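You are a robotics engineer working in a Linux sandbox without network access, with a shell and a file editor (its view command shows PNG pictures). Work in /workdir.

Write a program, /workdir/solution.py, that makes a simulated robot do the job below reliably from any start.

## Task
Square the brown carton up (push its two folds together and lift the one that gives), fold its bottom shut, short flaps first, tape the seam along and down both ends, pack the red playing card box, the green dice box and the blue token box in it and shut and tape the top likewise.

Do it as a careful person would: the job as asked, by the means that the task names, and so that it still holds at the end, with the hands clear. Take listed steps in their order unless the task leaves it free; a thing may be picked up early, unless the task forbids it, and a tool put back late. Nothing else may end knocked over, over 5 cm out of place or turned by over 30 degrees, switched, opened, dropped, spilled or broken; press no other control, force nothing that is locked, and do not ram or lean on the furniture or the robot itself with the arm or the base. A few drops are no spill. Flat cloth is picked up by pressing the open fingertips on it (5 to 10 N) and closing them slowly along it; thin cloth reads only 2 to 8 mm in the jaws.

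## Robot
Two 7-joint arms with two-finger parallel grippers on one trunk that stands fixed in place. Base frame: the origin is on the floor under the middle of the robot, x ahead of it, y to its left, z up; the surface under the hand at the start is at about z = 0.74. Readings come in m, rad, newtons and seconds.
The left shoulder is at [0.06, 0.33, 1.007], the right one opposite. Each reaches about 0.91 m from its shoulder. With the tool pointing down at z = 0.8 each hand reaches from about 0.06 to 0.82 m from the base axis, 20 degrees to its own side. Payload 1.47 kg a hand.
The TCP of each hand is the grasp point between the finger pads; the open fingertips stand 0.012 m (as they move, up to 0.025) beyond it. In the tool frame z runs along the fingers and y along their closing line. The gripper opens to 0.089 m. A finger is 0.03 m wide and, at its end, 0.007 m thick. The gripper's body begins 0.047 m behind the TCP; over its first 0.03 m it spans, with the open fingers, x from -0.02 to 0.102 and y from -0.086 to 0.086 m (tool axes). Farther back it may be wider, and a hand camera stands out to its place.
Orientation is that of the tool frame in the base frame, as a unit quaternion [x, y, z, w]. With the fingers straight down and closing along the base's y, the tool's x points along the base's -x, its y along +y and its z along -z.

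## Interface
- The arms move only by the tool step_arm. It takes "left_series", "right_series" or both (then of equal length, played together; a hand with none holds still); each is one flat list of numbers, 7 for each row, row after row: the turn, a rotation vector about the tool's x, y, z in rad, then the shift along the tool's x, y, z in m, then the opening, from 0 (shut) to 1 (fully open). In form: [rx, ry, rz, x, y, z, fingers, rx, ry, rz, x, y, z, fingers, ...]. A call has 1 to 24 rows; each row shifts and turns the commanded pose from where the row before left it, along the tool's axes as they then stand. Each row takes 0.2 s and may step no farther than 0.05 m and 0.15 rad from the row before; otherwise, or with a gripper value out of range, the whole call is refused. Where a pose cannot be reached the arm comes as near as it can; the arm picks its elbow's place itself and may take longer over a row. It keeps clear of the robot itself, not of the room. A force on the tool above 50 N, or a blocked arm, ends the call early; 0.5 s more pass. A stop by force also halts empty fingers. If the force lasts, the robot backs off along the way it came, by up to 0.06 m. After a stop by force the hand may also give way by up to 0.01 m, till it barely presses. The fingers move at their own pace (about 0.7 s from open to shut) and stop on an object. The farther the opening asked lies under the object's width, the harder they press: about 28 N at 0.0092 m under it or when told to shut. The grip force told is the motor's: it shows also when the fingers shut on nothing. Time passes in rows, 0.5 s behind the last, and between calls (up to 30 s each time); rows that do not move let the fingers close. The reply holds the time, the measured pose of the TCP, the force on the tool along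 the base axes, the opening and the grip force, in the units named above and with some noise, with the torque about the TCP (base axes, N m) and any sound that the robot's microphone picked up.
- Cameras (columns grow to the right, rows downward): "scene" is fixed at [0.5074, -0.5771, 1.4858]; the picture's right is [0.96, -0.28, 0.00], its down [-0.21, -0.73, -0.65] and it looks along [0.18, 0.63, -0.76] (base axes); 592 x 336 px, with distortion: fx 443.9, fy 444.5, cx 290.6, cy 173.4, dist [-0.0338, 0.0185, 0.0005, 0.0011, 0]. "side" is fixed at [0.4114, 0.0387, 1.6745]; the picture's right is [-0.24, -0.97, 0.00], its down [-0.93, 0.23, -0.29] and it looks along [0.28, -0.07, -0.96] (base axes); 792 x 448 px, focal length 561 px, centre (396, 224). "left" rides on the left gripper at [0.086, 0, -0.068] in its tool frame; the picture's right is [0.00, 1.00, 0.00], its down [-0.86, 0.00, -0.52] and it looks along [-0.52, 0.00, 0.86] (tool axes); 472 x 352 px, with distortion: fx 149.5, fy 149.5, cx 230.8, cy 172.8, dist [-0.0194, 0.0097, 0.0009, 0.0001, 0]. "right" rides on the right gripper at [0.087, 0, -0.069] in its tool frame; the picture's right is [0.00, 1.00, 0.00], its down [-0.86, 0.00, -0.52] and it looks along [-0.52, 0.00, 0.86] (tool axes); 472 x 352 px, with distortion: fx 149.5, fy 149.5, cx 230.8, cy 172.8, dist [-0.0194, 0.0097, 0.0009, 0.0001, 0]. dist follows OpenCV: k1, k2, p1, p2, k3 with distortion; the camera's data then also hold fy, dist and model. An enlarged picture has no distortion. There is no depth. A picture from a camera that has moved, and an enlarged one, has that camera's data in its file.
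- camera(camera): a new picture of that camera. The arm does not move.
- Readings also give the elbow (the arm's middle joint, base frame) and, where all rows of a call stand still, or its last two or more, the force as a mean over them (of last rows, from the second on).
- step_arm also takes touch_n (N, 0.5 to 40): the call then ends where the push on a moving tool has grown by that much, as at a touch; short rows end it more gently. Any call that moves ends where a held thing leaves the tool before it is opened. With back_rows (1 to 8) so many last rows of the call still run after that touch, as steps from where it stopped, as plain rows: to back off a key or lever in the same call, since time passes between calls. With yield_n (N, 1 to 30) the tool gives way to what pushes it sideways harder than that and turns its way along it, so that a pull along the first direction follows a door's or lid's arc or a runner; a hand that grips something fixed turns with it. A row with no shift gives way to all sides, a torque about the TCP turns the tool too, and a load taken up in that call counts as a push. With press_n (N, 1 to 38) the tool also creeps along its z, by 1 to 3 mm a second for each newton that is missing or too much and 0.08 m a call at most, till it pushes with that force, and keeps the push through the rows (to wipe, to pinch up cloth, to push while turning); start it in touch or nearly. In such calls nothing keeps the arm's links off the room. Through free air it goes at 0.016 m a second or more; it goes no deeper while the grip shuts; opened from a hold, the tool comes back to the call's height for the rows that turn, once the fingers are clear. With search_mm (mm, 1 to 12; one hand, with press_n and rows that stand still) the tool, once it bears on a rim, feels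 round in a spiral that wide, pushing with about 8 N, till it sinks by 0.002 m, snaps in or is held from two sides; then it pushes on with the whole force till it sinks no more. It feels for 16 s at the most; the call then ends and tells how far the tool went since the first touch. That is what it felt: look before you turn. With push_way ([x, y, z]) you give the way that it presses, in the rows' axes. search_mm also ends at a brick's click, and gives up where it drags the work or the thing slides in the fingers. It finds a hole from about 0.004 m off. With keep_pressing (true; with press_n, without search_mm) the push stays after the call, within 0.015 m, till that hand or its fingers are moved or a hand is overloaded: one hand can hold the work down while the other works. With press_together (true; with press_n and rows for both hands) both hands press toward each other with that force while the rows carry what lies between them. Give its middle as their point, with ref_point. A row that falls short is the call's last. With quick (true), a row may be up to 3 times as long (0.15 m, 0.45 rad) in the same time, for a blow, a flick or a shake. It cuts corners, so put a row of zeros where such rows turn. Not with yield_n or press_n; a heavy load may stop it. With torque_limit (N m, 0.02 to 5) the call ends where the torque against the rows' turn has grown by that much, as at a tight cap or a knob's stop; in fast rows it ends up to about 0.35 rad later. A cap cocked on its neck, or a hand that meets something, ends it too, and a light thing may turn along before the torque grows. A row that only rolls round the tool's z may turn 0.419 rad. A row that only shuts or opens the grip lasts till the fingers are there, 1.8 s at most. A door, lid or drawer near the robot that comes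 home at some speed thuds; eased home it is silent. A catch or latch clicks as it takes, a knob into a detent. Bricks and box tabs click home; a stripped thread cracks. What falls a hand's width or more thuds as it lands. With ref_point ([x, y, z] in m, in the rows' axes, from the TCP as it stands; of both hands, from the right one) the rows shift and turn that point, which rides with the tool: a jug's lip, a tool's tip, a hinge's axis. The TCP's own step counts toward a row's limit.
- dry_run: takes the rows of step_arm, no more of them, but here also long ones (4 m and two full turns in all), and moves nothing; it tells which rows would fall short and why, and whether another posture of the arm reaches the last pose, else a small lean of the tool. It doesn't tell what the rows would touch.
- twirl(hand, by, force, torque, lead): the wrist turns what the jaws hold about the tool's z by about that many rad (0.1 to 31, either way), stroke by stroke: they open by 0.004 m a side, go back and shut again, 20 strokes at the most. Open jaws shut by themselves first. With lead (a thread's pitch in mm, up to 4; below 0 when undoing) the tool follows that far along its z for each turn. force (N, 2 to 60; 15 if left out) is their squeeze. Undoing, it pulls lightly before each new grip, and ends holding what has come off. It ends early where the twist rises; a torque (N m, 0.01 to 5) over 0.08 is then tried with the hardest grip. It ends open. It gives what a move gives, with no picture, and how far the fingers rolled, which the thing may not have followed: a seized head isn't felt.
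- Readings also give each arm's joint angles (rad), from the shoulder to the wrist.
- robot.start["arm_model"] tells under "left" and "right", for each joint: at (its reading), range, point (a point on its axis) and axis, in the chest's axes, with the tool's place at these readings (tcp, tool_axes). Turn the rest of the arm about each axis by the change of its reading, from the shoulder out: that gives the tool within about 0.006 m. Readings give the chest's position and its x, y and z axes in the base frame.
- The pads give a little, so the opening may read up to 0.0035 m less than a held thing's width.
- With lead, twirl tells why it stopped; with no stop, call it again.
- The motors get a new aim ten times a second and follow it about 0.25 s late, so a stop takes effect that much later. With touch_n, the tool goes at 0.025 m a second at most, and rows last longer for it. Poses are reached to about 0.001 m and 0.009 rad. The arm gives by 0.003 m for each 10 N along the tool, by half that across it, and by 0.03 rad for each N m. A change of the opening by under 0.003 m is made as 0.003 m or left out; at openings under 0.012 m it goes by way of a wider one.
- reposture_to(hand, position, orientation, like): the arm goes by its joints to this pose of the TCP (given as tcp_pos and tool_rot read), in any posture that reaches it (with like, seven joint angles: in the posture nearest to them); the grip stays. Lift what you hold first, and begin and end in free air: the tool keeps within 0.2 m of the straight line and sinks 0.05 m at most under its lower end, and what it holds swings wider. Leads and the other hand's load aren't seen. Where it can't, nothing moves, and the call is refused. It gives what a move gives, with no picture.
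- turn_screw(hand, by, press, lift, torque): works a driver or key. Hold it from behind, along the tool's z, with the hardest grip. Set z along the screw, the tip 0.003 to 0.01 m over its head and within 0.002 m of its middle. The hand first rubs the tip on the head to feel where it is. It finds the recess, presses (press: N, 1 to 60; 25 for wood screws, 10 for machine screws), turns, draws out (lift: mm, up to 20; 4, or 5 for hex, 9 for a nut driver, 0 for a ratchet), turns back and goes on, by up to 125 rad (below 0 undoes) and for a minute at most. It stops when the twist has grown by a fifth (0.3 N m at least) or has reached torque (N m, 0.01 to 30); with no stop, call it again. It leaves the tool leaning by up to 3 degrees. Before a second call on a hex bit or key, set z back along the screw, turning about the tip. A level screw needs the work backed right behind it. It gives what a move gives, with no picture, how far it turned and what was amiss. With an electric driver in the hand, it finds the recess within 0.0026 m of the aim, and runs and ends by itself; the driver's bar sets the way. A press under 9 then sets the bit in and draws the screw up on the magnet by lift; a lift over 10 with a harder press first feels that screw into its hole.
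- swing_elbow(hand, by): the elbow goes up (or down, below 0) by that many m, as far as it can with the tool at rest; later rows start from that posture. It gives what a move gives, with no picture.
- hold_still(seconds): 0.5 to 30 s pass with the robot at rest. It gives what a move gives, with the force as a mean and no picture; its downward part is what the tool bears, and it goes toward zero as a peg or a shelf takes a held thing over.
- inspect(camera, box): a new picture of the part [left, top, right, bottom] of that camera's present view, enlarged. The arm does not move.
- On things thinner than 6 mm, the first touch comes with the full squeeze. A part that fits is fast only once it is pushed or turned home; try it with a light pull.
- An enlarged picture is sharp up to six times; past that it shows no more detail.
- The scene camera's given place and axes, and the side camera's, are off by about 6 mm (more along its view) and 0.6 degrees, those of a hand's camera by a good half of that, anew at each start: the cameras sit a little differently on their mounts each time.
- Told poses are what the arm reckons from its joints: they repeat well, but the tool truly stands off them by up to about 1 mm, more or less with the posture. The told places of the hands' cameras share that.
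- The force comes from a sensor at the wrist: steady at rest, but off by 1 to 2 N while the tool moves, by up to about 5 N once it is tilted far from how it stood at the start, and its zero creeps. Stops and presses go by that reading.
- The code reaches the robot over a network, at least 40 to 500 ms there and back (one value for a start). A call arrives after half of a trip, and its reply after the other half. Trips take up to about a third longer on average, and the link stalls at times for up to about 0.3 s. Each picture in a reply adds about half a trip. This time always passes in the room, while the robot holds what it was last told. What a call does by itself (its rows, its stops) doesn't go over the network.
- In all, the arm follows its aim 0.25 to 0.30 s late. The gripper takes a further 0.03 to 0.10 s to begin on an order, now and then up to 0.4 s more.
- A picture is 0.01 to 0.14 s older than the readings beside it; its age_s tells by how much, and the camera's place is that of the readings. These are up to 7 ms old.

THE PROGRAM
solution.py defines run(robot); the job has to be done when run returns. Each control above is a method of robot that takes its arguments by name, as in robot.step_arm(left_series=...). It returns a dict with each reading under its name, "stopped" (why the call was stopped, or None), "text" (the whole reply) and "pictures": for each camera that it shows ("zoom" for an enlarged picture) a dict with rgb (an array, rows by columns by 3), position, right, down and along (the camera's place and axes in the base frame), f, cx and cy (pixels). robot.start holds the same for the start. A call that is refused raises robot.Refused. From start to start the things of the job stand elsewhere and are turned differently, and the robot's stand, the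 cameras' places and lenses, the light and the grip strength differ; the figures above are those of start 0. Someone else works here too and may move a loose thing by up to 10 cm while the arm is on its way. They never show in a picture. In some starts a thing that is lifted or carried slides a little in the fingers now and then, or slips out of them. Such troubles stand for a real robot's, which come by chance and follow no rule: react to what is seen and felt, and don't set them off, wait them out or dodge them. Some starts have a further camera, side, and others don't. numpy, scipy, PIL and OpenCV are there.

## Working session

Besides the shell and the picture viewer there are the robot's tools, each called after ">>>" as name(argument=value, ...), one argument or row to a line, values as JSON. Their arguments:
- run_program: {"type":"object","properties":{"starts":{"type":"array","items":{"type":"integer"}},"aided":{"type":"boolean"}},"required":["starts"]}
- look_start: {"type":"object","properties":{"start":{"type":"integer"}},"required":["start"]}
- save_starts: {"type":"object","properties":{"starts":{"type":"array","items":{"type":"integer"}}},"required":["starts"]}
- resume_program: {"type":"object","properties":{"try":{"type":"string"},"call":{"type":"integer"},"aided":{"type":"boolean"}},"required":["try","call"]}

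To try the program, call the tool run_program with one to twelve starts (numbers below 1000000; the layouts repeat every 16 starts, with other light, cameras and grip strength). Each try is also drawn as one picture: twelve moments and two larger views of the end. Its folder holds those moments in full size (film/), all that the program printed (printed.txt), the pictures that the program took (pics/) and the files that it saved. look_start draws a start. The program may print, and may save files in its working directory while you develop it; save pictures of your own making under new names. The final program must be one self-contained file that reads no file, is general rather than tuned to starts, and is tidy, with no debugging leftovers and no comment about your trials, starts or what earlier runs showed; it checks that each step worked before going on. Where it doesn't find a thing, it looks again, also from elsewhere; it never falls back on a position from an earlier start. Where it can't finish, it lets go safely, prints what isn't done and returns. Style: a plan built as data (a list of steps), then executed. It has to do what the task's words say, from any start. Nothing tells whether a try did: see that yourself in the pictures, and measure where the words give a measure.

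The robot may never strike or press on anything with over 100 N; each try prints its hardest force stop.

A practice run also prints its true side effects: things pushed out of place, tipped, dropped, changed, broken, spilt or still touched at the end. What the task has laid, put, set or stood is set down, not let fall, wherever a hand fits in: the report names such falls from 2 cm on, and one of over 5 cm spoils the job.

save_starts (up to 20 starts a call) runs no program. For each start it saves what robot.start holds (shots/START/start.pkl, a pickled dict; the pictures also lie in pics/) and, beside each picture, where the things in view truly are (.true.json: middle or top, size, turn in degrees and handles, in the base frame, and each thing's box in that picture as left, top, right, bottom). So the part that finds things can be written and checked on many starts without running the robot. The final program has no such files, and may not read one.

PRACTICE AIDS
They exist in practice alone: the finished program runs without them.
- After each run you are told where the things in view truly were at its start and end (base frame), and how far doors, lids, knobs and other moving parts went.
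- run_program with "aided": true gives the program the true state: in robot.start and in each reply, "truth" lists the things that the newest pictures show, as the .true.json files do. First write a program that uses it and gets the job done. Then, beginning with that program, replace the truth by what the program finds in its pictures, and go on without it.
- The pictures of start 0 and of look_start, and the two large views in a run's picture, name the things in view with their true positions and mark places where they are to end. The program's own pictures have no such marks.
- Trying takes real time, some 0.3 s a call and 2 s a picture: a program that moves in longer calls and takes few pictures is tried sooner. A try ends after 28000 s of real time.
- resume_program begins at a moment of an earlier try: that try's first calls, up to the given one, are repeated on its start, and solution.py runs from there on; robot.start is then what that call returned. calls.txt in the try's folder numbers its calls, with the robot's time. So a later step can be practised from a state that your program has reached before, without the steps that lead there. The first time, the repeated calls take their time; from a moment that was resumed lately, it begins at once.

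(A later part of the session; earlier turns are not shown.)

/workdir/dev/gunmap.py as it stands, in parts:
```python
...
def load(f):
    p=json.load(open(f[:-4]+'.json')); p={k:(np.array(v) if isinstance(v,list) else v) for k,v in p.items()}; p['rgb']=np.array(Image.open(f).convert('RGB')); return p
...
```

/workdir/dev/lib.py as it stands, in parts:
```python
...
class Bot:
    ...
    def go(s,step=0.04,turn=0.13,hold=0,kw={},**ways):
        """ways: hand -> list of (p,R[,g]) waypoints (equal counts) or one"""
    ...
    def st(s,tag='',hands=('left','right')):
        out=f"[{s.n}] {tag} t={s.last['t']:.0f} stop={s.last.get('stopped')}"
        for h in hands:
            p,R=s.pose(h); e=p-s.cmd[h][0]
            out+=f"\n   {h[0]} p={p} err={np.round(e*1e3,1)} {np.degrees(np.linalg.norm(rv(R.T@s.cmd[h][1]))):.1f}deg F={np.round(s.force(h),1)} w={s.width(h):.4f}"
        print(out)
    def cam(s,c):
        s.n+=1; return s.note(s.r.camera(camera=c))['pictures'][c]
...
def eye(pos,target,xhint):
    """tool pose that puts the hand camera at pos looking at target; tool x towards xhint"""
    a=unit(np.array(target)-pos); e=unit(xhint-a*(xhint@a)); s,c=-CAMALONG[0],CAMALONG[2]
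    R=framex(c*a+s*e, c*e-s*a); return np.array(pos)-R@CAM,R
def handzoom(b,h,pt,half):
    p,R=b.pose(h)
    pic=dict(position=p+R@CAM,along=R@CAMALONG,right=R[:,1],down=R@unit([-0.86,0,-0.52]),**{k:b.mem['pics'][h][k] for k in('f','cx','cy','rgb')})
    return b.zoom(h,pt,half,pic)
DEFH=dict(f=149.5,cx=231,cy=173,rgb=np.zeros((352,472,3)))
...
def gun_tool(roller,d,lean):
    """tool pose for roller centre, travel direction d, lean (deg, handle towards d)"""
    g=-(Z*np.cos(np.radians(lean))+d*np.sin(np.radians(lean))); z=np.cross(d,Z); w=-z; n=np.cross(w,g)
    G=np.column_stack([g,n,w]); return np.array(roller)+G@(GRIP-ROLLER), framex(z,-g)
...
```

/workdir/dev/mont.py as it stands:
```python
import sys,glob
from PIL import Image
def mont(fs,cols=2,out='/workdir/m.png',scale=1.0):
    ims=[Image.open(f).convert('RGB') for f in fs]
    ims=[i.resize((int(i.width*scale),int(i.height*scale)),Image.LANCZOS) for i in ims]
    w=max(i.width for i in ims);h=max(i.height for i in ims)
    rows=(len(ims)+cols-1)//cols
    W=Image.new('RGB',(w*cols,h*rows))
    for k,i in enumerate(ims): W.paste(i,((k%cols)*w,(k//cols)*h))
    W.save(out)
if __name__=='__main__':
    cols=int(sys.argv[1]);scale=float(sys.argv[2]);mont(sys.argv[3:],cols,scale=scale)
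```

View /workdir/m.png

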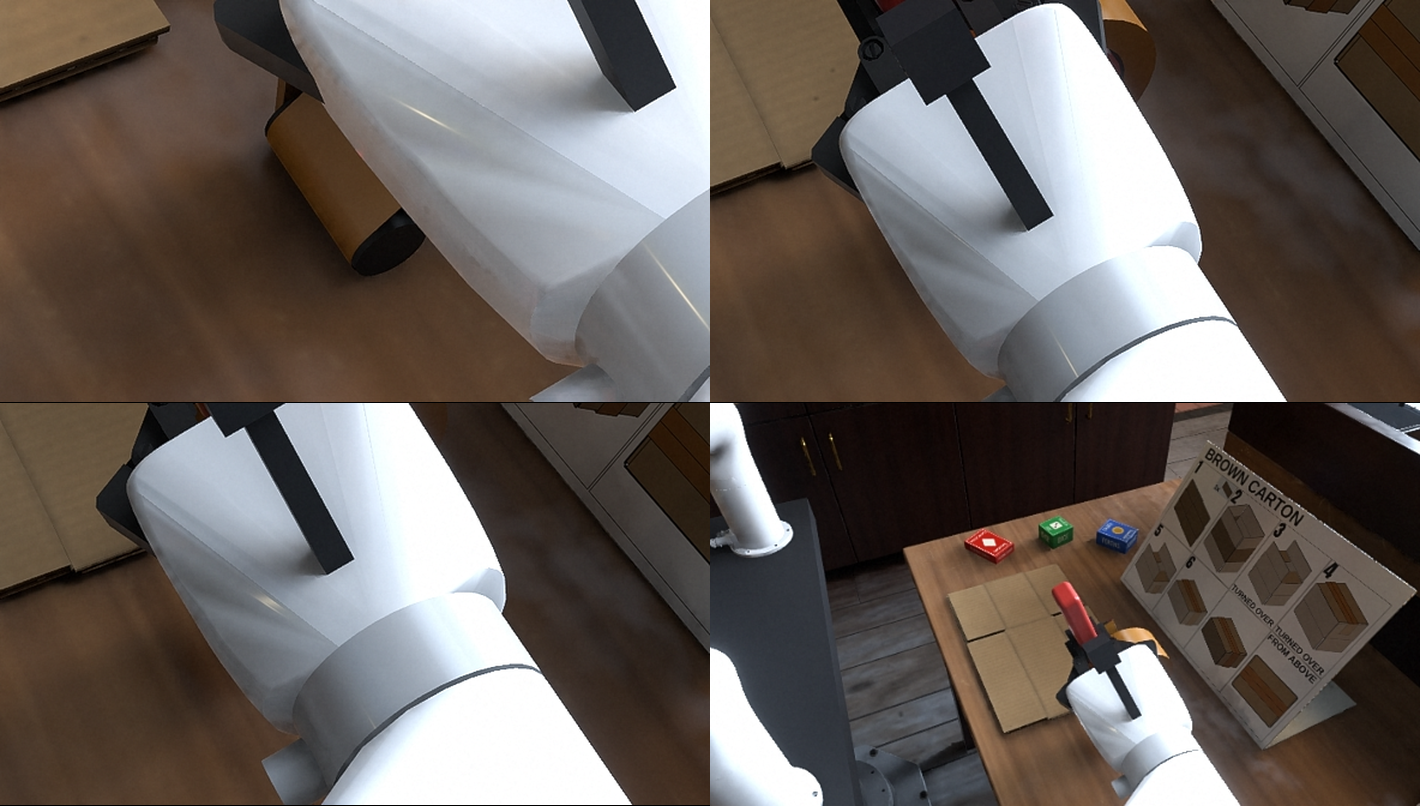

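```bash
cd /workdir; echo ------; cat dev/lib.py; echo ------; cat solution.py; ls runs
```

```text
------
import numpy as np, time, os, pickle, hashlib
from scipy.spatial.transform import Rotation as Rot, Slerp
np.set_printoptions(precision=4, suppress=True, linewidth=160)
Z=np.array([0,0,1.]); X=np.array([1.,0,0]); Y=np.array([0,1.,0])
TABLE=0.74
def unit(v):
    v=np.asarray(v,float); return v/np.linalg.norm(v)
def rot(axis,deg): return Rot.from_rotvec(unit(axis)*np.radians(deg)).as_matrix()
def frame(z,y):
    z=unit(z); y=np.asarray(y,float); y=unit(y-z*(y@z)); return np.column_stack([np.cross(y,z),y,z])
def framex(z,x):
    z=unit(z); x=np.asarray(x,float); x=unit(x-z*(x@z)); return np.column_stack([x,np.cross(z,x),z])
def hdir(deg): return np.array([np.cos(np.radians(deg)),np.sin(np.radians(deg)),0])
def rv(R): return Rot.from_matrix(R).as_rotvec()
def ex(v): return Rot.from_rotvec(v).as_matrix()
class Bot:
    def __init__(s,robot):
        s.r=robot; s.last=robot.start; s.cmd={}; s.grip={}; s.n=0; s.truth={}
        for h in ('left','right'):
            s.cmd[h]=s.pose(h); s.grip[h]=min(1.0,s.last[h+'_gripper_width']/0.0888)
            if s.last[h+'_grasp_force']>5: s.grip[h]=0.0
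        s.mem={}
        if robot.start['t']>0 and os.path.exists(s.key()):
            s.cmd,s.grip,s.truth,s.mem,s.n=pickle.load(open(s.key(),'rb'))
        elif robot.start['t']==0: s.mem['pics']={c:{**p,'rgb':np.zeros(p['rgb'].shape[:2]+(0,))} for c,p in robot.start['pictures'].items()}
        s.note(robot.start)
    def key(s): return '/workdir/dev/st/'+hashlib.md5(repr([s.last['t'],list(s.last['left_tcp_pos']),list(s.last['right_tcp_pos'])]).encode()).hexdigest()
    def save(s): pickle.dump((s.cmd,s.grip,s.truth,s.mem,s.n),open(s.key(),'wb'))
    def note(s,r):
        if 'left_tcp_pos' in r or 'right_tcp_pos' in r: s.last={**s.last,**r}
        for t in r.get('truth') or []: s.truth[t['name'].replace('brown carton ','')]=t
        return r
    def pose(s,h): return np.array(s.last[h+'_tcp_pos'],float), Rot.from_quat(s.last[h+'_tool_rot']).as_matrix()
    def force(s,h): return np.array(s.last[h+'_wrist_force'])
    def width(s,h): return s.last[h+'_gripper_width']
    def q(s,h): return np.array(s.last[h+'_joint angles'])
    def sync(s,h): s.cmd[h]=s.pose(h)
    def play(s,paths,**kw):
        """paths: hand -> list of (p,R,g) one per row"""
        n=max(len(v) for v in paths.values())
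        paths={h:list(v)+[v[-1]]*(n-len(v)) for h,v in paths.items()}
        r=None
        for a in range(0,n,24):
            args={}
            for h,v in paths.items():
                p,R=s.cmd[h]; rows=[]
                for (p2,R2,g) in v[a:a+24]:
                    rows+=list(rv(R.T@R2))+list(R.T@(p2-p))+[g]; p,R=p2,R2
                args[h+'_series']=[float(x) for x in rows]; s.cmd[h]=(p,R); s.grip[h]=g
            r=s.note(s.r.step_arm(**args,**kw)); s.n+=1
            extra=[l for l in r['text'].split('\n') if not l.startswith(('t:','left_','right_','chest','left joints','right joints','stopped in'))]
            if extra: print('    TEXT',s.n,' | '.join(extra)[:300])
            if any('short' in l for l in extra):
                for h in paths: s.sync(h)
            if r['stopped'] or 'press_n' in kw or 'yield_n' in kw:
                for h in paths: s.sync(h)
            s.save()
            if r['stopped']: break
        return r
    def go(s,step=0.04,turn=0.13,hold=0,kw={},**ways):
        """ways: hand -> list of (p,R[,g]) waypoints (equal counts) or one"""
        ways={h:(w if isinstance(w,list) else [w]) for h,w in ways.items()}
        cur={h:(*s.cmd[h],s.grip[h]) for h in ways}; paths={h:[] for h in ways}
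        for k in range(max(len(w) for w in ways.values())):
            n=1; tg={}
            for h,w in ways.items():
                t=w[min(k,len(w)-1)]; p,R,g=cur[h]
                tg[h]=(p if t[0] is None else np.array(t[0],float), R if t[1] is None else t[1], g if len(t)<3 else t[2])
                n=max(n,int(np.ceil(np.linalg.norm(tg[h][0]-p)/step-1e-6)),int(np.ceil(np.linalg.norm(rv(R.T@tg[h][1]))/turn-1e-6)))
            for h in ways:
                p,R,g=cur[h]; d=rv(R.T@tg[h][1])
                paths[h]+=[(p+(tg[h][0]-p)*i/n,R@ex(d*i/n),tg[h][2]) for i in range(1,n+1)]; cur[h]=tg[h]
        for h in ways: paths[h]+=[paths[h][-1]]*hold
        return s.play(paths,**kw)
    def rel(s,h,d,g=None,**k):
        return s.go(**{h:(s.cmd[h][0]+np.array(d,float),None,s.grip[h] if g is None else g)},**k)
    def jaw(s,**g): return s.play({h:[(*s.cmd[h],v)] for h,v in g.items()})
    def st(s,tag='',hands=('left','right')):
        out=f"[{s.n}] {tag} t={s.last['t']:.0f} stop={s.last.get('stopped')}"
        for h in hands:
            p,R=s.pose(h); e=p-s.cmd[h][0]
            out+=f"\n   {h[0]} p={p} err={np.round(e*1e3,1)} {np.degrees(np.linalg.norm(rv(R.T@s.cmd[h][1]))):.1f}deg F={np.round(s.force(h),1)} w={s.width(h):.4f}"
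        print(out)
    def cam(s,c):
        s.n+=1; return s.note(s.r.camera(camera=c))['pictures'][c]
    def zoom(s,c,pt,half,pic=None):
        pic=pic or s.mem['pics'][c]
        d=np.array(pt)-pic['position']; z=d@pic['along']; u=pic['cx']+pic['f']*(d@pic['right'])/z; v=pic['cy']+pic['f']*(d@pic['down'])/z
        k=pic['f']*half/z; H,W=pic['rgb'].shape[:2]
        box=[max(0,u-k),max(0,v-k),min(W,u+k),min(H,v+k)]
        s.n+=1; return s.note(s.r.inspect(camera=c,box=[int(b) for b in box]))['pictures']['zoom']
    def angles(s):
        print('   ',{k:t['now'] for k,t in s.truth.items() if 'now' in t}, {k:(t['centre'],t['yaw'],t['tilt']) for k,t in s.truth.items() if k in('brown carton','red tape gun')})
CAM=np.array([0.086,0,-0.068]); CAMALONG=unit([-0.52,0,0.86])
def eye(pos,target,xhint):
    """tool pose that puts the hand camera at pos looking at target; tool x towards xhint"""
    a=unit(np.array(target)-pos); e=unit(xhint-a*(xhint@a)); s,c=-CAMALONG[0],CAMALONG[2]
    R=framex(c*a+s*e, c*e-s*a); return np.array(pos)-R@CAM,R
def handzoom(b,h,pt,half):
    p,R=b.pose(h)
    pic=dict(position=p+R@CAM,along=R@CAMALONG,right=R[:,1],down=R@unit([-0.86,0,-0.52]),**{k:b.mem['pics'][h][k] for k in('f','cx','cy','rgb')})
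    return b.zoom(h,pt,half,pic)
DEFH=dict(f=149.5,cx=231,cy=173,rgb=np.zeros((352,472,3)))
GRIP=np.array([-0.058,-0.016,0.0025]); ROLLER=np.array([0.1415,-0.0505,0])
def gun_tool(roller,d,lean):
    """tool pose for roller centre, travel direction d, lean (deg, handle towards d)"""
    g=-(Z*np.cos(np.radians(lean))+d*np.sin(np.radians(lean))); z=np.cross(d,Z); w=-z; n=np.cross(w,g)
    G=np.column_stack([g,n,w]); return np.array(roller)+G@(GRIP-ROLLER), framex(z,-g)
def pick_gun(b):
    T=b.truth['red tape gun']; g=hdir(T['yaw']); n=np.cross(Z,g); C=np.array(T['centre']); b.mem['gun']=(C,g)
    p=C+GRIP[0]*g+GRIP[1]*n+GRIP[2]*Z; R=framex(-Z,-g)
    b.go(right=(p+0.1*Z,R,0.6)); b.sync('right'); b.go(right=(p,R,0.6),step=0.02); b.jaw(right=0)
    b.rel('right',0.02*Z,step=0.01); b.rel('right',0.23*Z); b.st('picked',['right']); print(b.truth['red tape gun'], b.last['right_torque'],b.last['right_grasp_force'])
------
import sys,time; sys.path.insert(0,'/workdir/dev')
from lib import *
def run(robot):
    b=Bot(robot)
    b.go(left=([0.4,0.35,1.1],None))
    pick_gun(b)
    d=-X; S=np.array([0.64,-0.41,0.752])
    b.go(right=gun_tool(S+0.1*Z,d,20),hold=2); b.st('over',['right']); print(b.truth['red tape gun'], b.last['right_torque'], b.q('right'))
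    b.sync('right')
    b.go(right=gun_tool(S+0.015*Z,d,20))
    b.go(right=gun_tool(S-0.02*Z,d,20),step=0.003,kw=dict(touch_n=3)); b.st('touch',['right']); print(b.cmd['right'][0]-gun_tool(S,d,20)[0])
    b.zoom('scene',S,0.06)
    b.rel('right',-0.008*Z,step=0.004,hold=2); b.st('press',['right'])
    for i in range(3): b.rel('right',0.04*d,step=0.008); b.st('roll',['right']); print(b.last['right_torque'])
    b.zoom('scene',S+0.06*d,0.1)
    b.rel('right',0.04*Z,step=0.008); b.st('lift',['right'])
    b.zoom('scene',S+0.06*d,0.1)
    b.cam('scene')
002_start15
003_start15
004_start15
005_start15
006_start9
007_start9
008_start9
009_start9
010_start9
011_start9
012_start9
013_start9
014_start9
015_start4
016_start4
017_start4
```

View /workdir/start0/pics/000_scene.png

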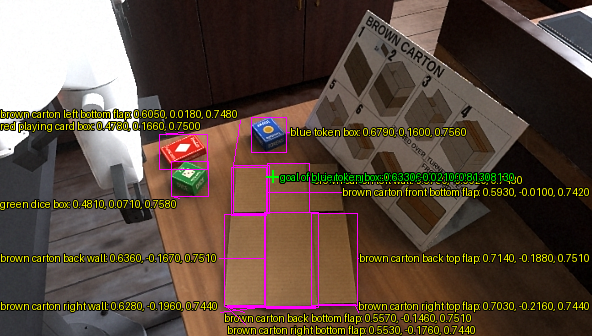

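```bash
cd /workdir; cat runs/017_start4/calls.txt | cut -c1-200; cat runs/017_start4/printed.txt | cut -c1-250; ls runs/017_start4 runs/017_start4/film; python3 -c "
import json
for t in json.load(open('shots/4/pics/000_scene.true.json')): print(t)
" | cut -c1-420
```

```text
1 1.8 s step_arm
2 4.3 s step_arm
3 6.2 s step_arm
4 7.7 s step_arm
5 9.0 s step_arm
6 11.1 s step_arm
7 15.7 s step_arm
8 17.2 s step_arm
9 19.6 s step_arm
10 20.0 s inspect
11 21.8 s step_arm
12 23.8 s step_arm
13 25.7 s step_arm
14 27.6 s step_arm
15 28.0 s inspect
16 30.1 s step_arm
17 30.5 s inspect
18 31.0 s camera
[6] picked t=11 stop=None
   r p=[ 0.4807 -0.4583  1.0211] err=[-0.4  0.5 -0.4] 0.6deg F=[ 0.4  0.1 -4.3] w=0.0218
{'name': 'red tape gun', 'centre': [0.534, -0.431, 1.017], 'size': [0.307, 0.125, 0.058], 'yaw': 11.0, 'tilt': 1, 'foot_top_z': [0.986, 1.048], 'handles': [[0.446, -0.465, 1.018]]} [-0.16, 0.37, 0.0] 28.1
[7] over t=16 stop=None
   r p=[ 0.6041 -0.4127  1.0511] err=[-0.1 -0.2 -0.2] 0.5deg F=[-0.2 -2.2 -4.3] w=0.0218
{'name': 'red tape gun', 'centre': [0.641, -0.41, 1.003], 'size': [0.307, 0.125, 0.058], 'yaw': 0.0, 'tilt': 90, 'foot_top_z': [0.837, 1.168], 'handles': [[0.592, -0.41, 1.084]]} [0.02, 0.2, -0.07] [ 1.833 -1.295 -1.752  1.372  0.305  1.548 -2.04 ]
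[9] touch t=20 stop=stopped in row 8 (right hand): the force on the tool changed by as much as was asked; the commanded pose now lies on the row's line, as far along as the tool got
   r p=[ 0.6045 -0.4119  0.9512] err=[0. 0. 0.] 0.0deg F=[ 0.  -2.2 -3.1] w=0.0218
[ 0.0003  0.0006 -0.0001]
[11] press t=22 stop=None
   r p=[ 0.6046 -0.4121  0.9508] err=[ 0.1 -0.2  7.6] 0.7deg F=[-1.6 -2.4  8.7] w=0.0218
[12] roll t=24 stop=None
   r p=[ 0.5651 -0.4125  0.9495] err=[ 0.6 -0.6  6.3] 1.6deg F=[ 1.4 -1.6  7.1] w=0.0218
[-0.06, -0.56, -0.03]
[13] roll t=26 stop=None
   r p=[ 0.5256 -0.4123  0.9494] err=[ 1.1 -0.4  6.2] 1.8deg F=[ 0.9 -2.4  8.5] w=0.0218
[-0.01, -0.53, -0.09]
[14] roll t=28 stop=None
   r p=[ 0.486  -0.4121  0.9493] err=[ 1.5 -0.2  6.1] 1.8deg F=[ 1.4 -2.6  9.1] w=0.0218
[-0.21, -0.68, -0.02]
[16] lift t=30 stop=None
   r p=[ 0.4846 -0.4118  0.9833] err=[0.1 0.1 0.1] 0.2deg F=[-0.2 -2.3 -4.6] w=0.0218
runs/017_start4:
calls.txt
film
film.png
pics
printed.txt
solution.py

runs/017_start4/film:
00_0s.png
01_6s.png
02_6s.png
03_16s.png
04_16s.png
05_22s.png
06_22s.png
07_28s.png
08_28s.png
09_31s.png
10_31s.png
11_31s.png
time_s
things
```

```bash
cd /workdir; cat > solution.py <<'E'
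import sys,time; sys.path.insert(0,'/workdir/dev')
from lib import *
def run(robot):
    b=Bot(robot)
    print(b.last['text'])
    d=-X; S=np.array([0.52,-0.41,0.752])
    b.go(right=gun_tool(S+0.12*Z-0.0*Y,d,20))
    b.go(left=eye([0.55,-0.15,0.95],[0.56,-0.41,0.80],Z+0*X)); b.st()
    b.cam('left'); handzoom(b,'left',S+0.12*Z,0.06); handzoom(b,'left',[0.58,-0.41,0.74],0.1)
    b.cam('scene')
E
python3 -c "
import json
for t in json.load(open('shots/4/pics/000_scene.true.json'))['things']: print(t)
" | cut -c1-420
```

```text
{'name': 'brown carton', 'centre': [0.502, -0.102, 0.742], 'size': [0.2, 0.091, 0.004], 'yaw': -89.0, 'tilt': 0, 'foot_top_z': [0.74, 0.743]}
{'name': 'red playing card box', 'centre': [0.506, 0.102, 0.75], 'size': [0.058, 0.089, 0.02], 'yaw': -150.0, 'tilt': 0, 'foot_top_z': [0.74, 0.76], 'box': [212, 104, 253, 134]}
{'name': 'brown carton inside', 'top': [0.462, -0.102, 0.813], 'size': [0.188, 0.128], 'yaw': -89.0}
{'name': 'green dice box', 'centre': [0.649, 0.081, 0.758], 'size': [0.052, 0.055, 0.036], 'yaw': -76.0, 'tilt': 0, 'foot_top_z': [0.74, 0.776], 'box': [274, 94, 303, 122]}
{'name': 'blue token box', 'centre': [0.764, 0.019, 0.756], 'size': [0.055, 0.07, 0.032], 'yaw': -145.0, 'tilt': 0, 'foot_top_z': [0.74, 0.772], 'box': [322, 96, 357, 126]}
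{'name': 'brown carton back bottom flap', 'centre': [0.422, -0.243, 0.751], 'handles': [[0.395, -0.275, 0.751]], 'moves': 'turns', 'axis': [0.01, -1.0, 0.0], 'pivot': [0.458, -0.242, 0.751], 'now': 0.0, 'shut_open': [90.0, 0.0], 'box': [214, 190, 281, 276]}
{'name': 'brown carton back wall', 'centre': [0.503, -0.242, 0.751], 'moves': 'turns', 'axis': [-1.0, -0.01, 0.0], 'pivot': [0.504, -0.342, 0.749], 'now': 178.0, 'shut_open': [90.0, 0.0], 'box': [245, 178, 327, 264]}
{'name': 'brown carton right bottom flap', 'centre': [0.426, -0.273, 0.744], 'handles': [[0.399, -0.251, 0.743]], 'moves': 'turns', 'axis': [-0.01, 1.0, -0.03], 'pivot': [0.462, -0.272, 0.744], 'now': -0.0, 'shut_open': [90.0, 0.0], 'box': [247, 262, 281, 277]}
{'name': 'brown carton right wall', 'centre': [0.504, -0.272, 0.744], 'moves': 'turns', 'axis': [-1.0, -0.01, 0.0], 'pivot': [0.503, -0.202, 0.743], 'now': 2.0, 'shut_open': [90.0, 0.0], 'box': [284, 248, 325, 264]}
{'name': 'brown carton front bottom flap', 'centre': [0.42, -0.103, 0.742], 'handles': [[0.393, -0.071, 0.742]], 'moves': 'turns', 'axis': [-0.01, 1.0, 0.0], 'pivot': [0.456, -0.103, 0.742], 'now': 0.0, 'shut_open': [90.0, 0.0], 'box': [197, 161, 245, 223]}
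{'name': 'brown carton back top flap', 'centre': [0.585, -0.241, 0.751], 'handles': [[0.612, -0.241, 0.751]], 'moves': 'turns', 'axis': [-0.01, 1.0, 0.0], 'pivot': [0.549, -0.241, 0.751], 'now': 0.0, 'shut_open': [90.0, 0.0], 'box': [286, 169, 358, 245]}
{'name': 'brown carton left bottom flap', 'centre': [0.424, -0.073, 0.748], 'handles': [[0.397, -0.095, 0.749]], 'moves': 'turns', 'axis': [0.01, -1.0, 0.03], 'pivot': [0.46, -0.072, 0.748], 'now': 0.0, 'shut_open': [90.0, 0.0], 'box': [199, 151, 247, 199]}
{'name': 'brown carton left wall', 'centre': [0.501, -0.072, 0.748], 'moves': 'turns', 'axis': [-1.0, -0.01, 0.0], 'pivot': [0.502, -0.142, 0.749], 'now': 2.0, 'shut_open': [90.0, 0.0], 'box': [227, 141, 284, 189]}
{'name': 'brown carton front top flap', 'centre': [0.583, -0.101, 0.742], 'handles': [[0.61, -0.101, 0.742]], 'moves': 'turns', 'axis': [0.01, -1.0, 0.0], 'pivot': [0.547, -0.101, 0.742], 'now': 0.0, 'shut_open': [90.0, 0.0], 'box': [285, 135, 313, 178]}
{'name': 'brown carton left top flap', 'centre': [0.579, -0.071, 0.748], 'handles': [[0.606, -0.071, 0.748]], 'moves': 'turns', 'axis': [-0.01, 1.0, -0.03], 'pivot': [0.543, -0.071, 0.748], 'now': 0.0, 'shut_open': [90.0, 0.0], 'box': [261, 134, 313, 178]}
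{'name': 'red tape gun', 'centre': [0.535, -0.432, 0.769], 'size': [0.307, 0.125, 0.058], 'yaw': 11.0, 'tilt': 0, 'foot_top_z': [0.74, 0.798], 'handles': [[0.446, -0.466, 0.769]], 'box': [270, 236, 432, 346]}
```

>>> resume_program(
  try="017_start4",
  call=16,
  aided=true,
)

```text
start 4: the program crashed; ended at 37 s after 3 calls; force stops 0; side effects: prize tape gun is still touched; picture: runs/018_start4/film.png
truly, at the start (base frame, m): brown carton middle [0.502, -0.102, 0.742], turned -89.0 degrees; red playing card box middle [0.506, 0.102, 0.75], turned -150.0 degrees; brown carton inside top [0.462, -0.102, 0.813], turned -89.0 degrees; green dice box middle [0.649, 0.081, 0.758], turned -76.0 degrees; blue token box middle [0.764, 0.019, 0.756], turned -145.0 degrees; brown carton back bottom flap middle [0.422, -0.243, 0.751], turned to 0.0 degrees (shut 90.0, open 0.0); brown carton back wall middle [0.503, -0.242, 0.751], turned to 178.0 degrees (shut 90.0, open 0.0); brown carton right bottom flap middle [0.426, -0.273, 0.744], turned to -0.0 degrees (shut 90.0, open 0.0); brown carton right wall middle [0.504, -0.272, 0.744], turned to 2.0 degrees (shut 90.0, open 0.0); brown carton front bottom flap middle [0.42, -0.103, 0.742], turned to 0.0 degrees (shut 90.0, open 0.0); brown carton back top flap middle [0.585, -0.241, 0.751], turned to 0.0 degrees (shut 90.0, open 0.0); brown carton left bottom flap middle [0.424, -0.073, 0.748], turned to 0.0 degrees (shut 90.0, open 0.0); brown carton left wall middle [0.501, -0.072, 0.748], turned to 2.0 degrees (shut 90.0, open 0.0); brown carton front top flap middle [0.583, -0.101, 0.742], turned to 0.0 degrees (shut 90.0, open 0.0); brown carton left top flap middle [0.579,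 -0.071, 0.748], turned to 0.0 degrees (shut 90.0, open 0.0); red tape gun middle [0.535, -0.432, 0.769], turned 11.0 degrees
truly, at the end (base frame, m): red playing card box middle [0.506, 0.102, 0.75], turned -150.0 degrees; brown carton inside top [0.462, -0.102, 0.813], turned -89.0 degrees; green dice box middle [0.649, 0.081, 0.758], turned -76.0 degrees; blue token box middle [0.764, 0.019, 0.756], turned -145.0 degrees; red tape gun middle [0.52, -0.41, 1.023], turned 1.0 degrees; brown carton back top flap middle [0.585, -0.241, 0.751], turned to 0.0 degrees (shut 90.0, open 0.0); brown carton back wall middle [0.503, -0.242, 0.751], turned to 178.0 degrees (shut 90.0, open 0.0); brown carton right wall middle [0.504, -0.272, 0.744], turned to 2.0 degrees (shut 90.0, open 0.0); brown carton front top flap middle [0.583, -0.101, 0.742], turned to 0.0 degrees (shut 90.0, open 0.0); brown carton back bottom flap middle [0.422, -0.243, 0.751], turned to 0.0 degrees (shut 90.0, open 0.0); brown carton right bottom flap middle [0.426, -0.273, 0.744], turned to -0.0 degrees (shut 90.0, open 0.0); brown carton left top flap middle [0.579, -0.071, 0.748], turned to 0.0 degrees (shut 90.0, open 0.0); brown carton left wall middle [0.501, -0.072, 0.748], turned to 2.0 degrees (shut 90.0, open 0.0); brown carton front bottom flap middle [0.42, -0.103, 0.742], turned to 0.0 degrees (shut 90.0, open 0.0); brown carton left bottom flap middle [0.424, -0.073, 0.748], turned to 0.0 degrees (shut 90.0, open 0.0); leaflet middle [0.818, -0.299, 0.873], turned -88.0 degrees
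truly, parts that move: brown carton back bottom flap turns from 90 (shut) to 0 (open) degrees: 0 at the start, 0 to 0 on the way, 0 at the end; brown carton back wall turns from 90 (shut) to 0 (open) degrees: 178 at the start, 178 to 178 on the way, 178 at the end; brown carton right bottom flap turns from 90 (shut) to 0 (open) degrees: -0 at the start, -0 to -0 on the way, -0 at the end; brown carton right wall turns from 90 (shut) to 0 (open) degrees: 2 at the start, 2 to 2 on the way, 2 at the end; brown carton front bottom flap turns from 90 (shut) to 0 (open) degrees: 0 at the start, 0 to 0 on the way, 0 at the end; brown carton back top flap turns from 90 (shut) to 0 (open) degrees: 0 at the start, 0 to 0 on the way, 0 at the end; brown carton left bottom flap turns from 90 (shut) to 0 (open) degrees: 0 at the start, 0 to 0 on the way, 0 at the end; brown carton left wall turns from 90 (shut) to 0 (open) degrees: 2 at the start, 2 to 2 on the way, 2 at the end
t: 30.1
left_tcp_pos: [0.3998, 0.35, 1.1]
left_tool_rot: [0.0, 1.0, 0.0, 0.0]
left_wrist_force: [0.0, 0.0, 0.2]
left_torque: [-0.01, 0.0, 0.0]
left_gripper_width: 0.0889
left_grasp_force: 0.1
left_joint angles: [1.068, -0.728, -0.737, 2.068, -0.464, 1.648, -2.707]
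left_elbow: [0.0109, 0.4921, 1.252]
right_tcp_pos: [0.4846, -0.4119, 0.983]
right_tool_rot: [0.409, 0.578, 0.577, -0.406]
right_wrist_force: [-0.2, -2.3, -4.6]
right_torque: [0.07, 0.2, -0.07]
right_gripper_width: 0.0218
right_grasp_force: 27.8
right_joint angles: [1.428, -1.274, -1.777, 1.88, 0.255, 1.468, -2.192]
right_elbow: [0.071, -0.6179, 1.0819]
right joints allow a turn about the tool's z of: [5.76, -1.396]
chest position: [0.0001, -0.0004, 1.007]
chest axes: [[1.0, 0.0, -0.0001], [0.0, 1.0, 0.0001], [0.0001, -0.0001, 1.0]]
[2]  t=37 stop=None
   l p=[ 0.5539 -0.219   0.8659] err=[1.2 0.7 0.5] 0.3deg F=[-1.  -0.1 -0.2] w=0.0889
   r p=[ 0.4839 -0.4128  1.0711] err=[-0.3 -0.3 -0.2] 0.3deg F=[-0.2 -2.3 -4.1] w=0.0218
Traceback (most recent call last):
  File "solution.py", line 9, in run
    b.cam('left'); handzoom(b,'left',S+0.12*Z,0.06); handzoom(b,'left',[0.58,-0.41,0.74],0.1)
                   ~~~~~~~~^^^^^^^^^^^^^^^^^^^^^^^^
  File "/workdir/dev/lib.py", line 101, in handzoom
    pic=dict(position=p+R@CAM,along=R@CAMALONG,right=R[:,1],down=R@unit([-0.86,0,-0.52]),**{k:b.mem['pics'][h][k] for k in('f','cx','cy','rgb')})
                                                                                              ~~~~~^^^^^^^^
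KeyError: 'pics'
```

```bash
cd /workdir; python3 - <<'E'
s=open('dev/lib.py').read()
s=s.replace("**{k:b.mem['pics'][h][k] for k in('f','cx','cy','rgb')})","**{k:b.mem.get('pics',{}).get(h,DEFH)[k] for k in('f','cx','cy','rgb')})")
open('dev/lib.py','w').write(s)
E
ls dev/st | wc -l
```

```text
38
```

>>> resume_program(
  try="017_start4",
  call=16,
  aided=true,
)

```text
start 4: the program ran to its end; ended at 39 s after 6 calls; force stops 0; side effects: prize tape gun is still touched; picture: runs/019_start4/film.png
truly, at the start (base frame, m): brown carton middle [0.502, -0.102, 0.742], turned -89.0 degrees; red playing card box middle [0.506, 0.102, 0.75], turned -150.0 degrees; brown carton inside top [0.462, -0.102, 0.813], turned -89.0 degrees; green dice box middle [0.649, 0.081, 0.758], turned -76.0 degrees; blue token box middle [0.764, 0.019, 0.756], turned -145.0 degrees; brown carton back bottom flap middle [0.422, -0.243, 0.751], turned to 0.0 degrees (shut 90.0, open 0.0); brown carton back wall middle [0.503, -0.242, 0.751], turned to 178.0 degrees (shut 90.0, open 0.0); brown carton right bottom flap middle [0.426, -0.273, 0.744], turned to -0.0 degrees (shut 90.0, open 0.0); brown carton right wall middle [0.504, -0.272, 0.744], turned to 2.0 degrees (shut 90.0, open 0.0); brown carton front bottom flap middle [0.42, -0.103, 0.742], turned to 0.0 degrees (shut 90.0, open 0.0); brown carton back top flap middle [0.585, -0.241, 0.751], turned to 0.0 degrees (shut 90.0, open 0.0); brown carton left bottom flap middle [0.424, -0.073, 0.748], turned to 0.0 degrees (shut 90.0, open 0.0); brown carton left wall middle [0.501, -0.072, 0.748], turned to 2.0 degrees (shut 90.0, open 0.0); brown carton front top flap middle [0.583, -0.101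, 0.742], turned to 0.0 degrees (shut 90.0, open 0.0); brown carton left top flap middle [0.579, -0.071, 0.748], turned to 0.0 degrees (shut 90.0, open 0.0); red tape gun middle [0.535, -0.432, 0.769], turned 11.0 degrees
truly, at the end (base frame, m): red playing card box middle [0.506, 0.102, 0.75], turned -150.0 degrees; brown carton inside top [0.462, -0.102, 0.813], turned -89.0 degrees; green dice box middle [0.649, 0.081, 0.758], turned -76.0 degrees; blue token box middle [0.764, 0.019, 0.756], turned -145.0 degrees; red tape gun middle [0.52, -0.41, 1.023], turned 1.0 degrees; brown carton back top flap middle [0.585, -0.241, 0.751], turned to 0.0 degrees (shut 90.0, open 0.0); brown carton back wall middle [0.503, -0.242, 0.751], turned to 178.0 degrees (shut 90.0, open 0.0); brown carton right wall middle [0.504, -0.272, 0.744], turned to 2.0 degrees (shut 90.0, open 0.0); brown carton front top flap middle [0.583, -0.101, 0.742], turned to 0.0 degrees (shut 90.0, open 0.0); brown carton back bottom flap middle [0.422, -0.243, 0.751], turned to 0.0 degrees (shut 90.0, open 0.0); brown carton right bottom flap middle [0.426, -0.273, 0.744], turned to -0.0 degrees (shut 90.0, open 0.0); brown carton left top flap middle [0.579, -0.071, 0.748], turned to 0.0 degrees (shut 90.0, open 0.0); brown carton left wall middle [0.501, -0.072, 0.748], turned to 2.0 degrees (shut 90.0, open 0.0); brown carton front bottom flap middle [0.42, -0.103, 0.742], turned to 0.0 degrees (shut 90.0, open 0.0); brown carton left bottom flap middle [0.424, -0.073, 0.748], turned to 0.0 degrees (shut 90.0, open 0.0); leaflet middle [0.818, -0.299, 0.873], turned -88.0 degrees
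truly, parts that move: brown carton back bottom flap turns from 90 (shut) to 0 (open) degrees: 0 at the start, 0 to 0 on the way, 0 at the end; brown carton back wall turns from 90 (shut) to 0 (open) degrees: 178 at the start, 178 to 178 on the way, 178 at the end; brown carton right bottom flap turns from 90 (shut) to 0 (open) degrees: -0 at the start, -0 to -0 on the way, -0 at the end; brown carton right wall turns from 90 (shut) to 0 (open) degrees: 2 at the start, 2 to 2 on the way, 2 at the end; brown carton front bottom flap turns from 90 (shut) to 0 (open) degrees: 0 at the start, 0 to 0 on the way, 0 at the end; brown carton back top flap turns from 90 (shut) to 0 (open) degrees: 0 at the start, 0 to 0 on the way, 0 at the end; brown carton left bottom flap turns from 90 (shut) to 0 (open) degrees: 0 at the start, 0 to 0 on the way, 0 at the end; brown carton left wall turns from 90 (shut) to 0 (open) degrees: 2 at the start, 2 to 2 on the way, 2 at the end
t: 30.1
left_tcp_pos: [0.3998, 0.35, 1.1]
left_tool_rot: [0.0, 1.0, 0.0, 0.0]
left_wrist_force: [0.0, 0.0, 0.2]
left_torque: [-0.01, 0.0, 0.0]
left_gripper_width: 0.0889
left_grasp_force: 0.1
left_joint angles: [1.068, -0.728, -0.737, 2.068, -0.464, 1.648, -2.707]
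left_elbow: [0.0109, 0.4921, 1.252]
right_tcp_pos: [0.4846, -0.4119, 0.983]
right_tool_rot: [0.409, 0.578, 0.577, -0.406]
right_wrist_force: [-0.2, -2.3, -4.6]
right_torque: [0.07, 0.2, -0.07]
right_gripper_width: 0.0218
right_grasp_force: 27.8
right_joint angles: [1.428, -1.274, -1.777, 1.88, 0.255, 1.468, -2.192]
right_elbow: [0.071, -0.6179, 1.0819]
right joints allow a turn about the tool's z of: [5.76, -1.396]
chest position: [0.0001, -0.0004, 1.007]
chest axes: [[1.0, 0.0, -0.0001], [0.0, 1.0, 0.0001], [0.0001, -0.0001, 1.0]]
[2]  t=37 stop=None
   l p=[ 0.5537 -0.2196  0.8652] err=[ 1.   0.1 -0.2] 0.4deg F=[-0.8  0.1 -0.4] w=0.0889
   r p=[ 0.4836 -0.4132  1.0711] err=[-0.6 -0.7 -0.2] 0.3deg F=[ 0.  -1.9 -4.3] w=0.0218
```

```bash
cd /workdir; ls runs/019_start4/pics; python3 dev/mont.py 2 1 $(ls runs/019_start4/pics/*.png | tail -4)
```

```text
026_left.json
026_left.png
027_zoom.json
027_zoom.png
028_zoom.json
028_zoom.png
029_scene.json
029_scene.png
```

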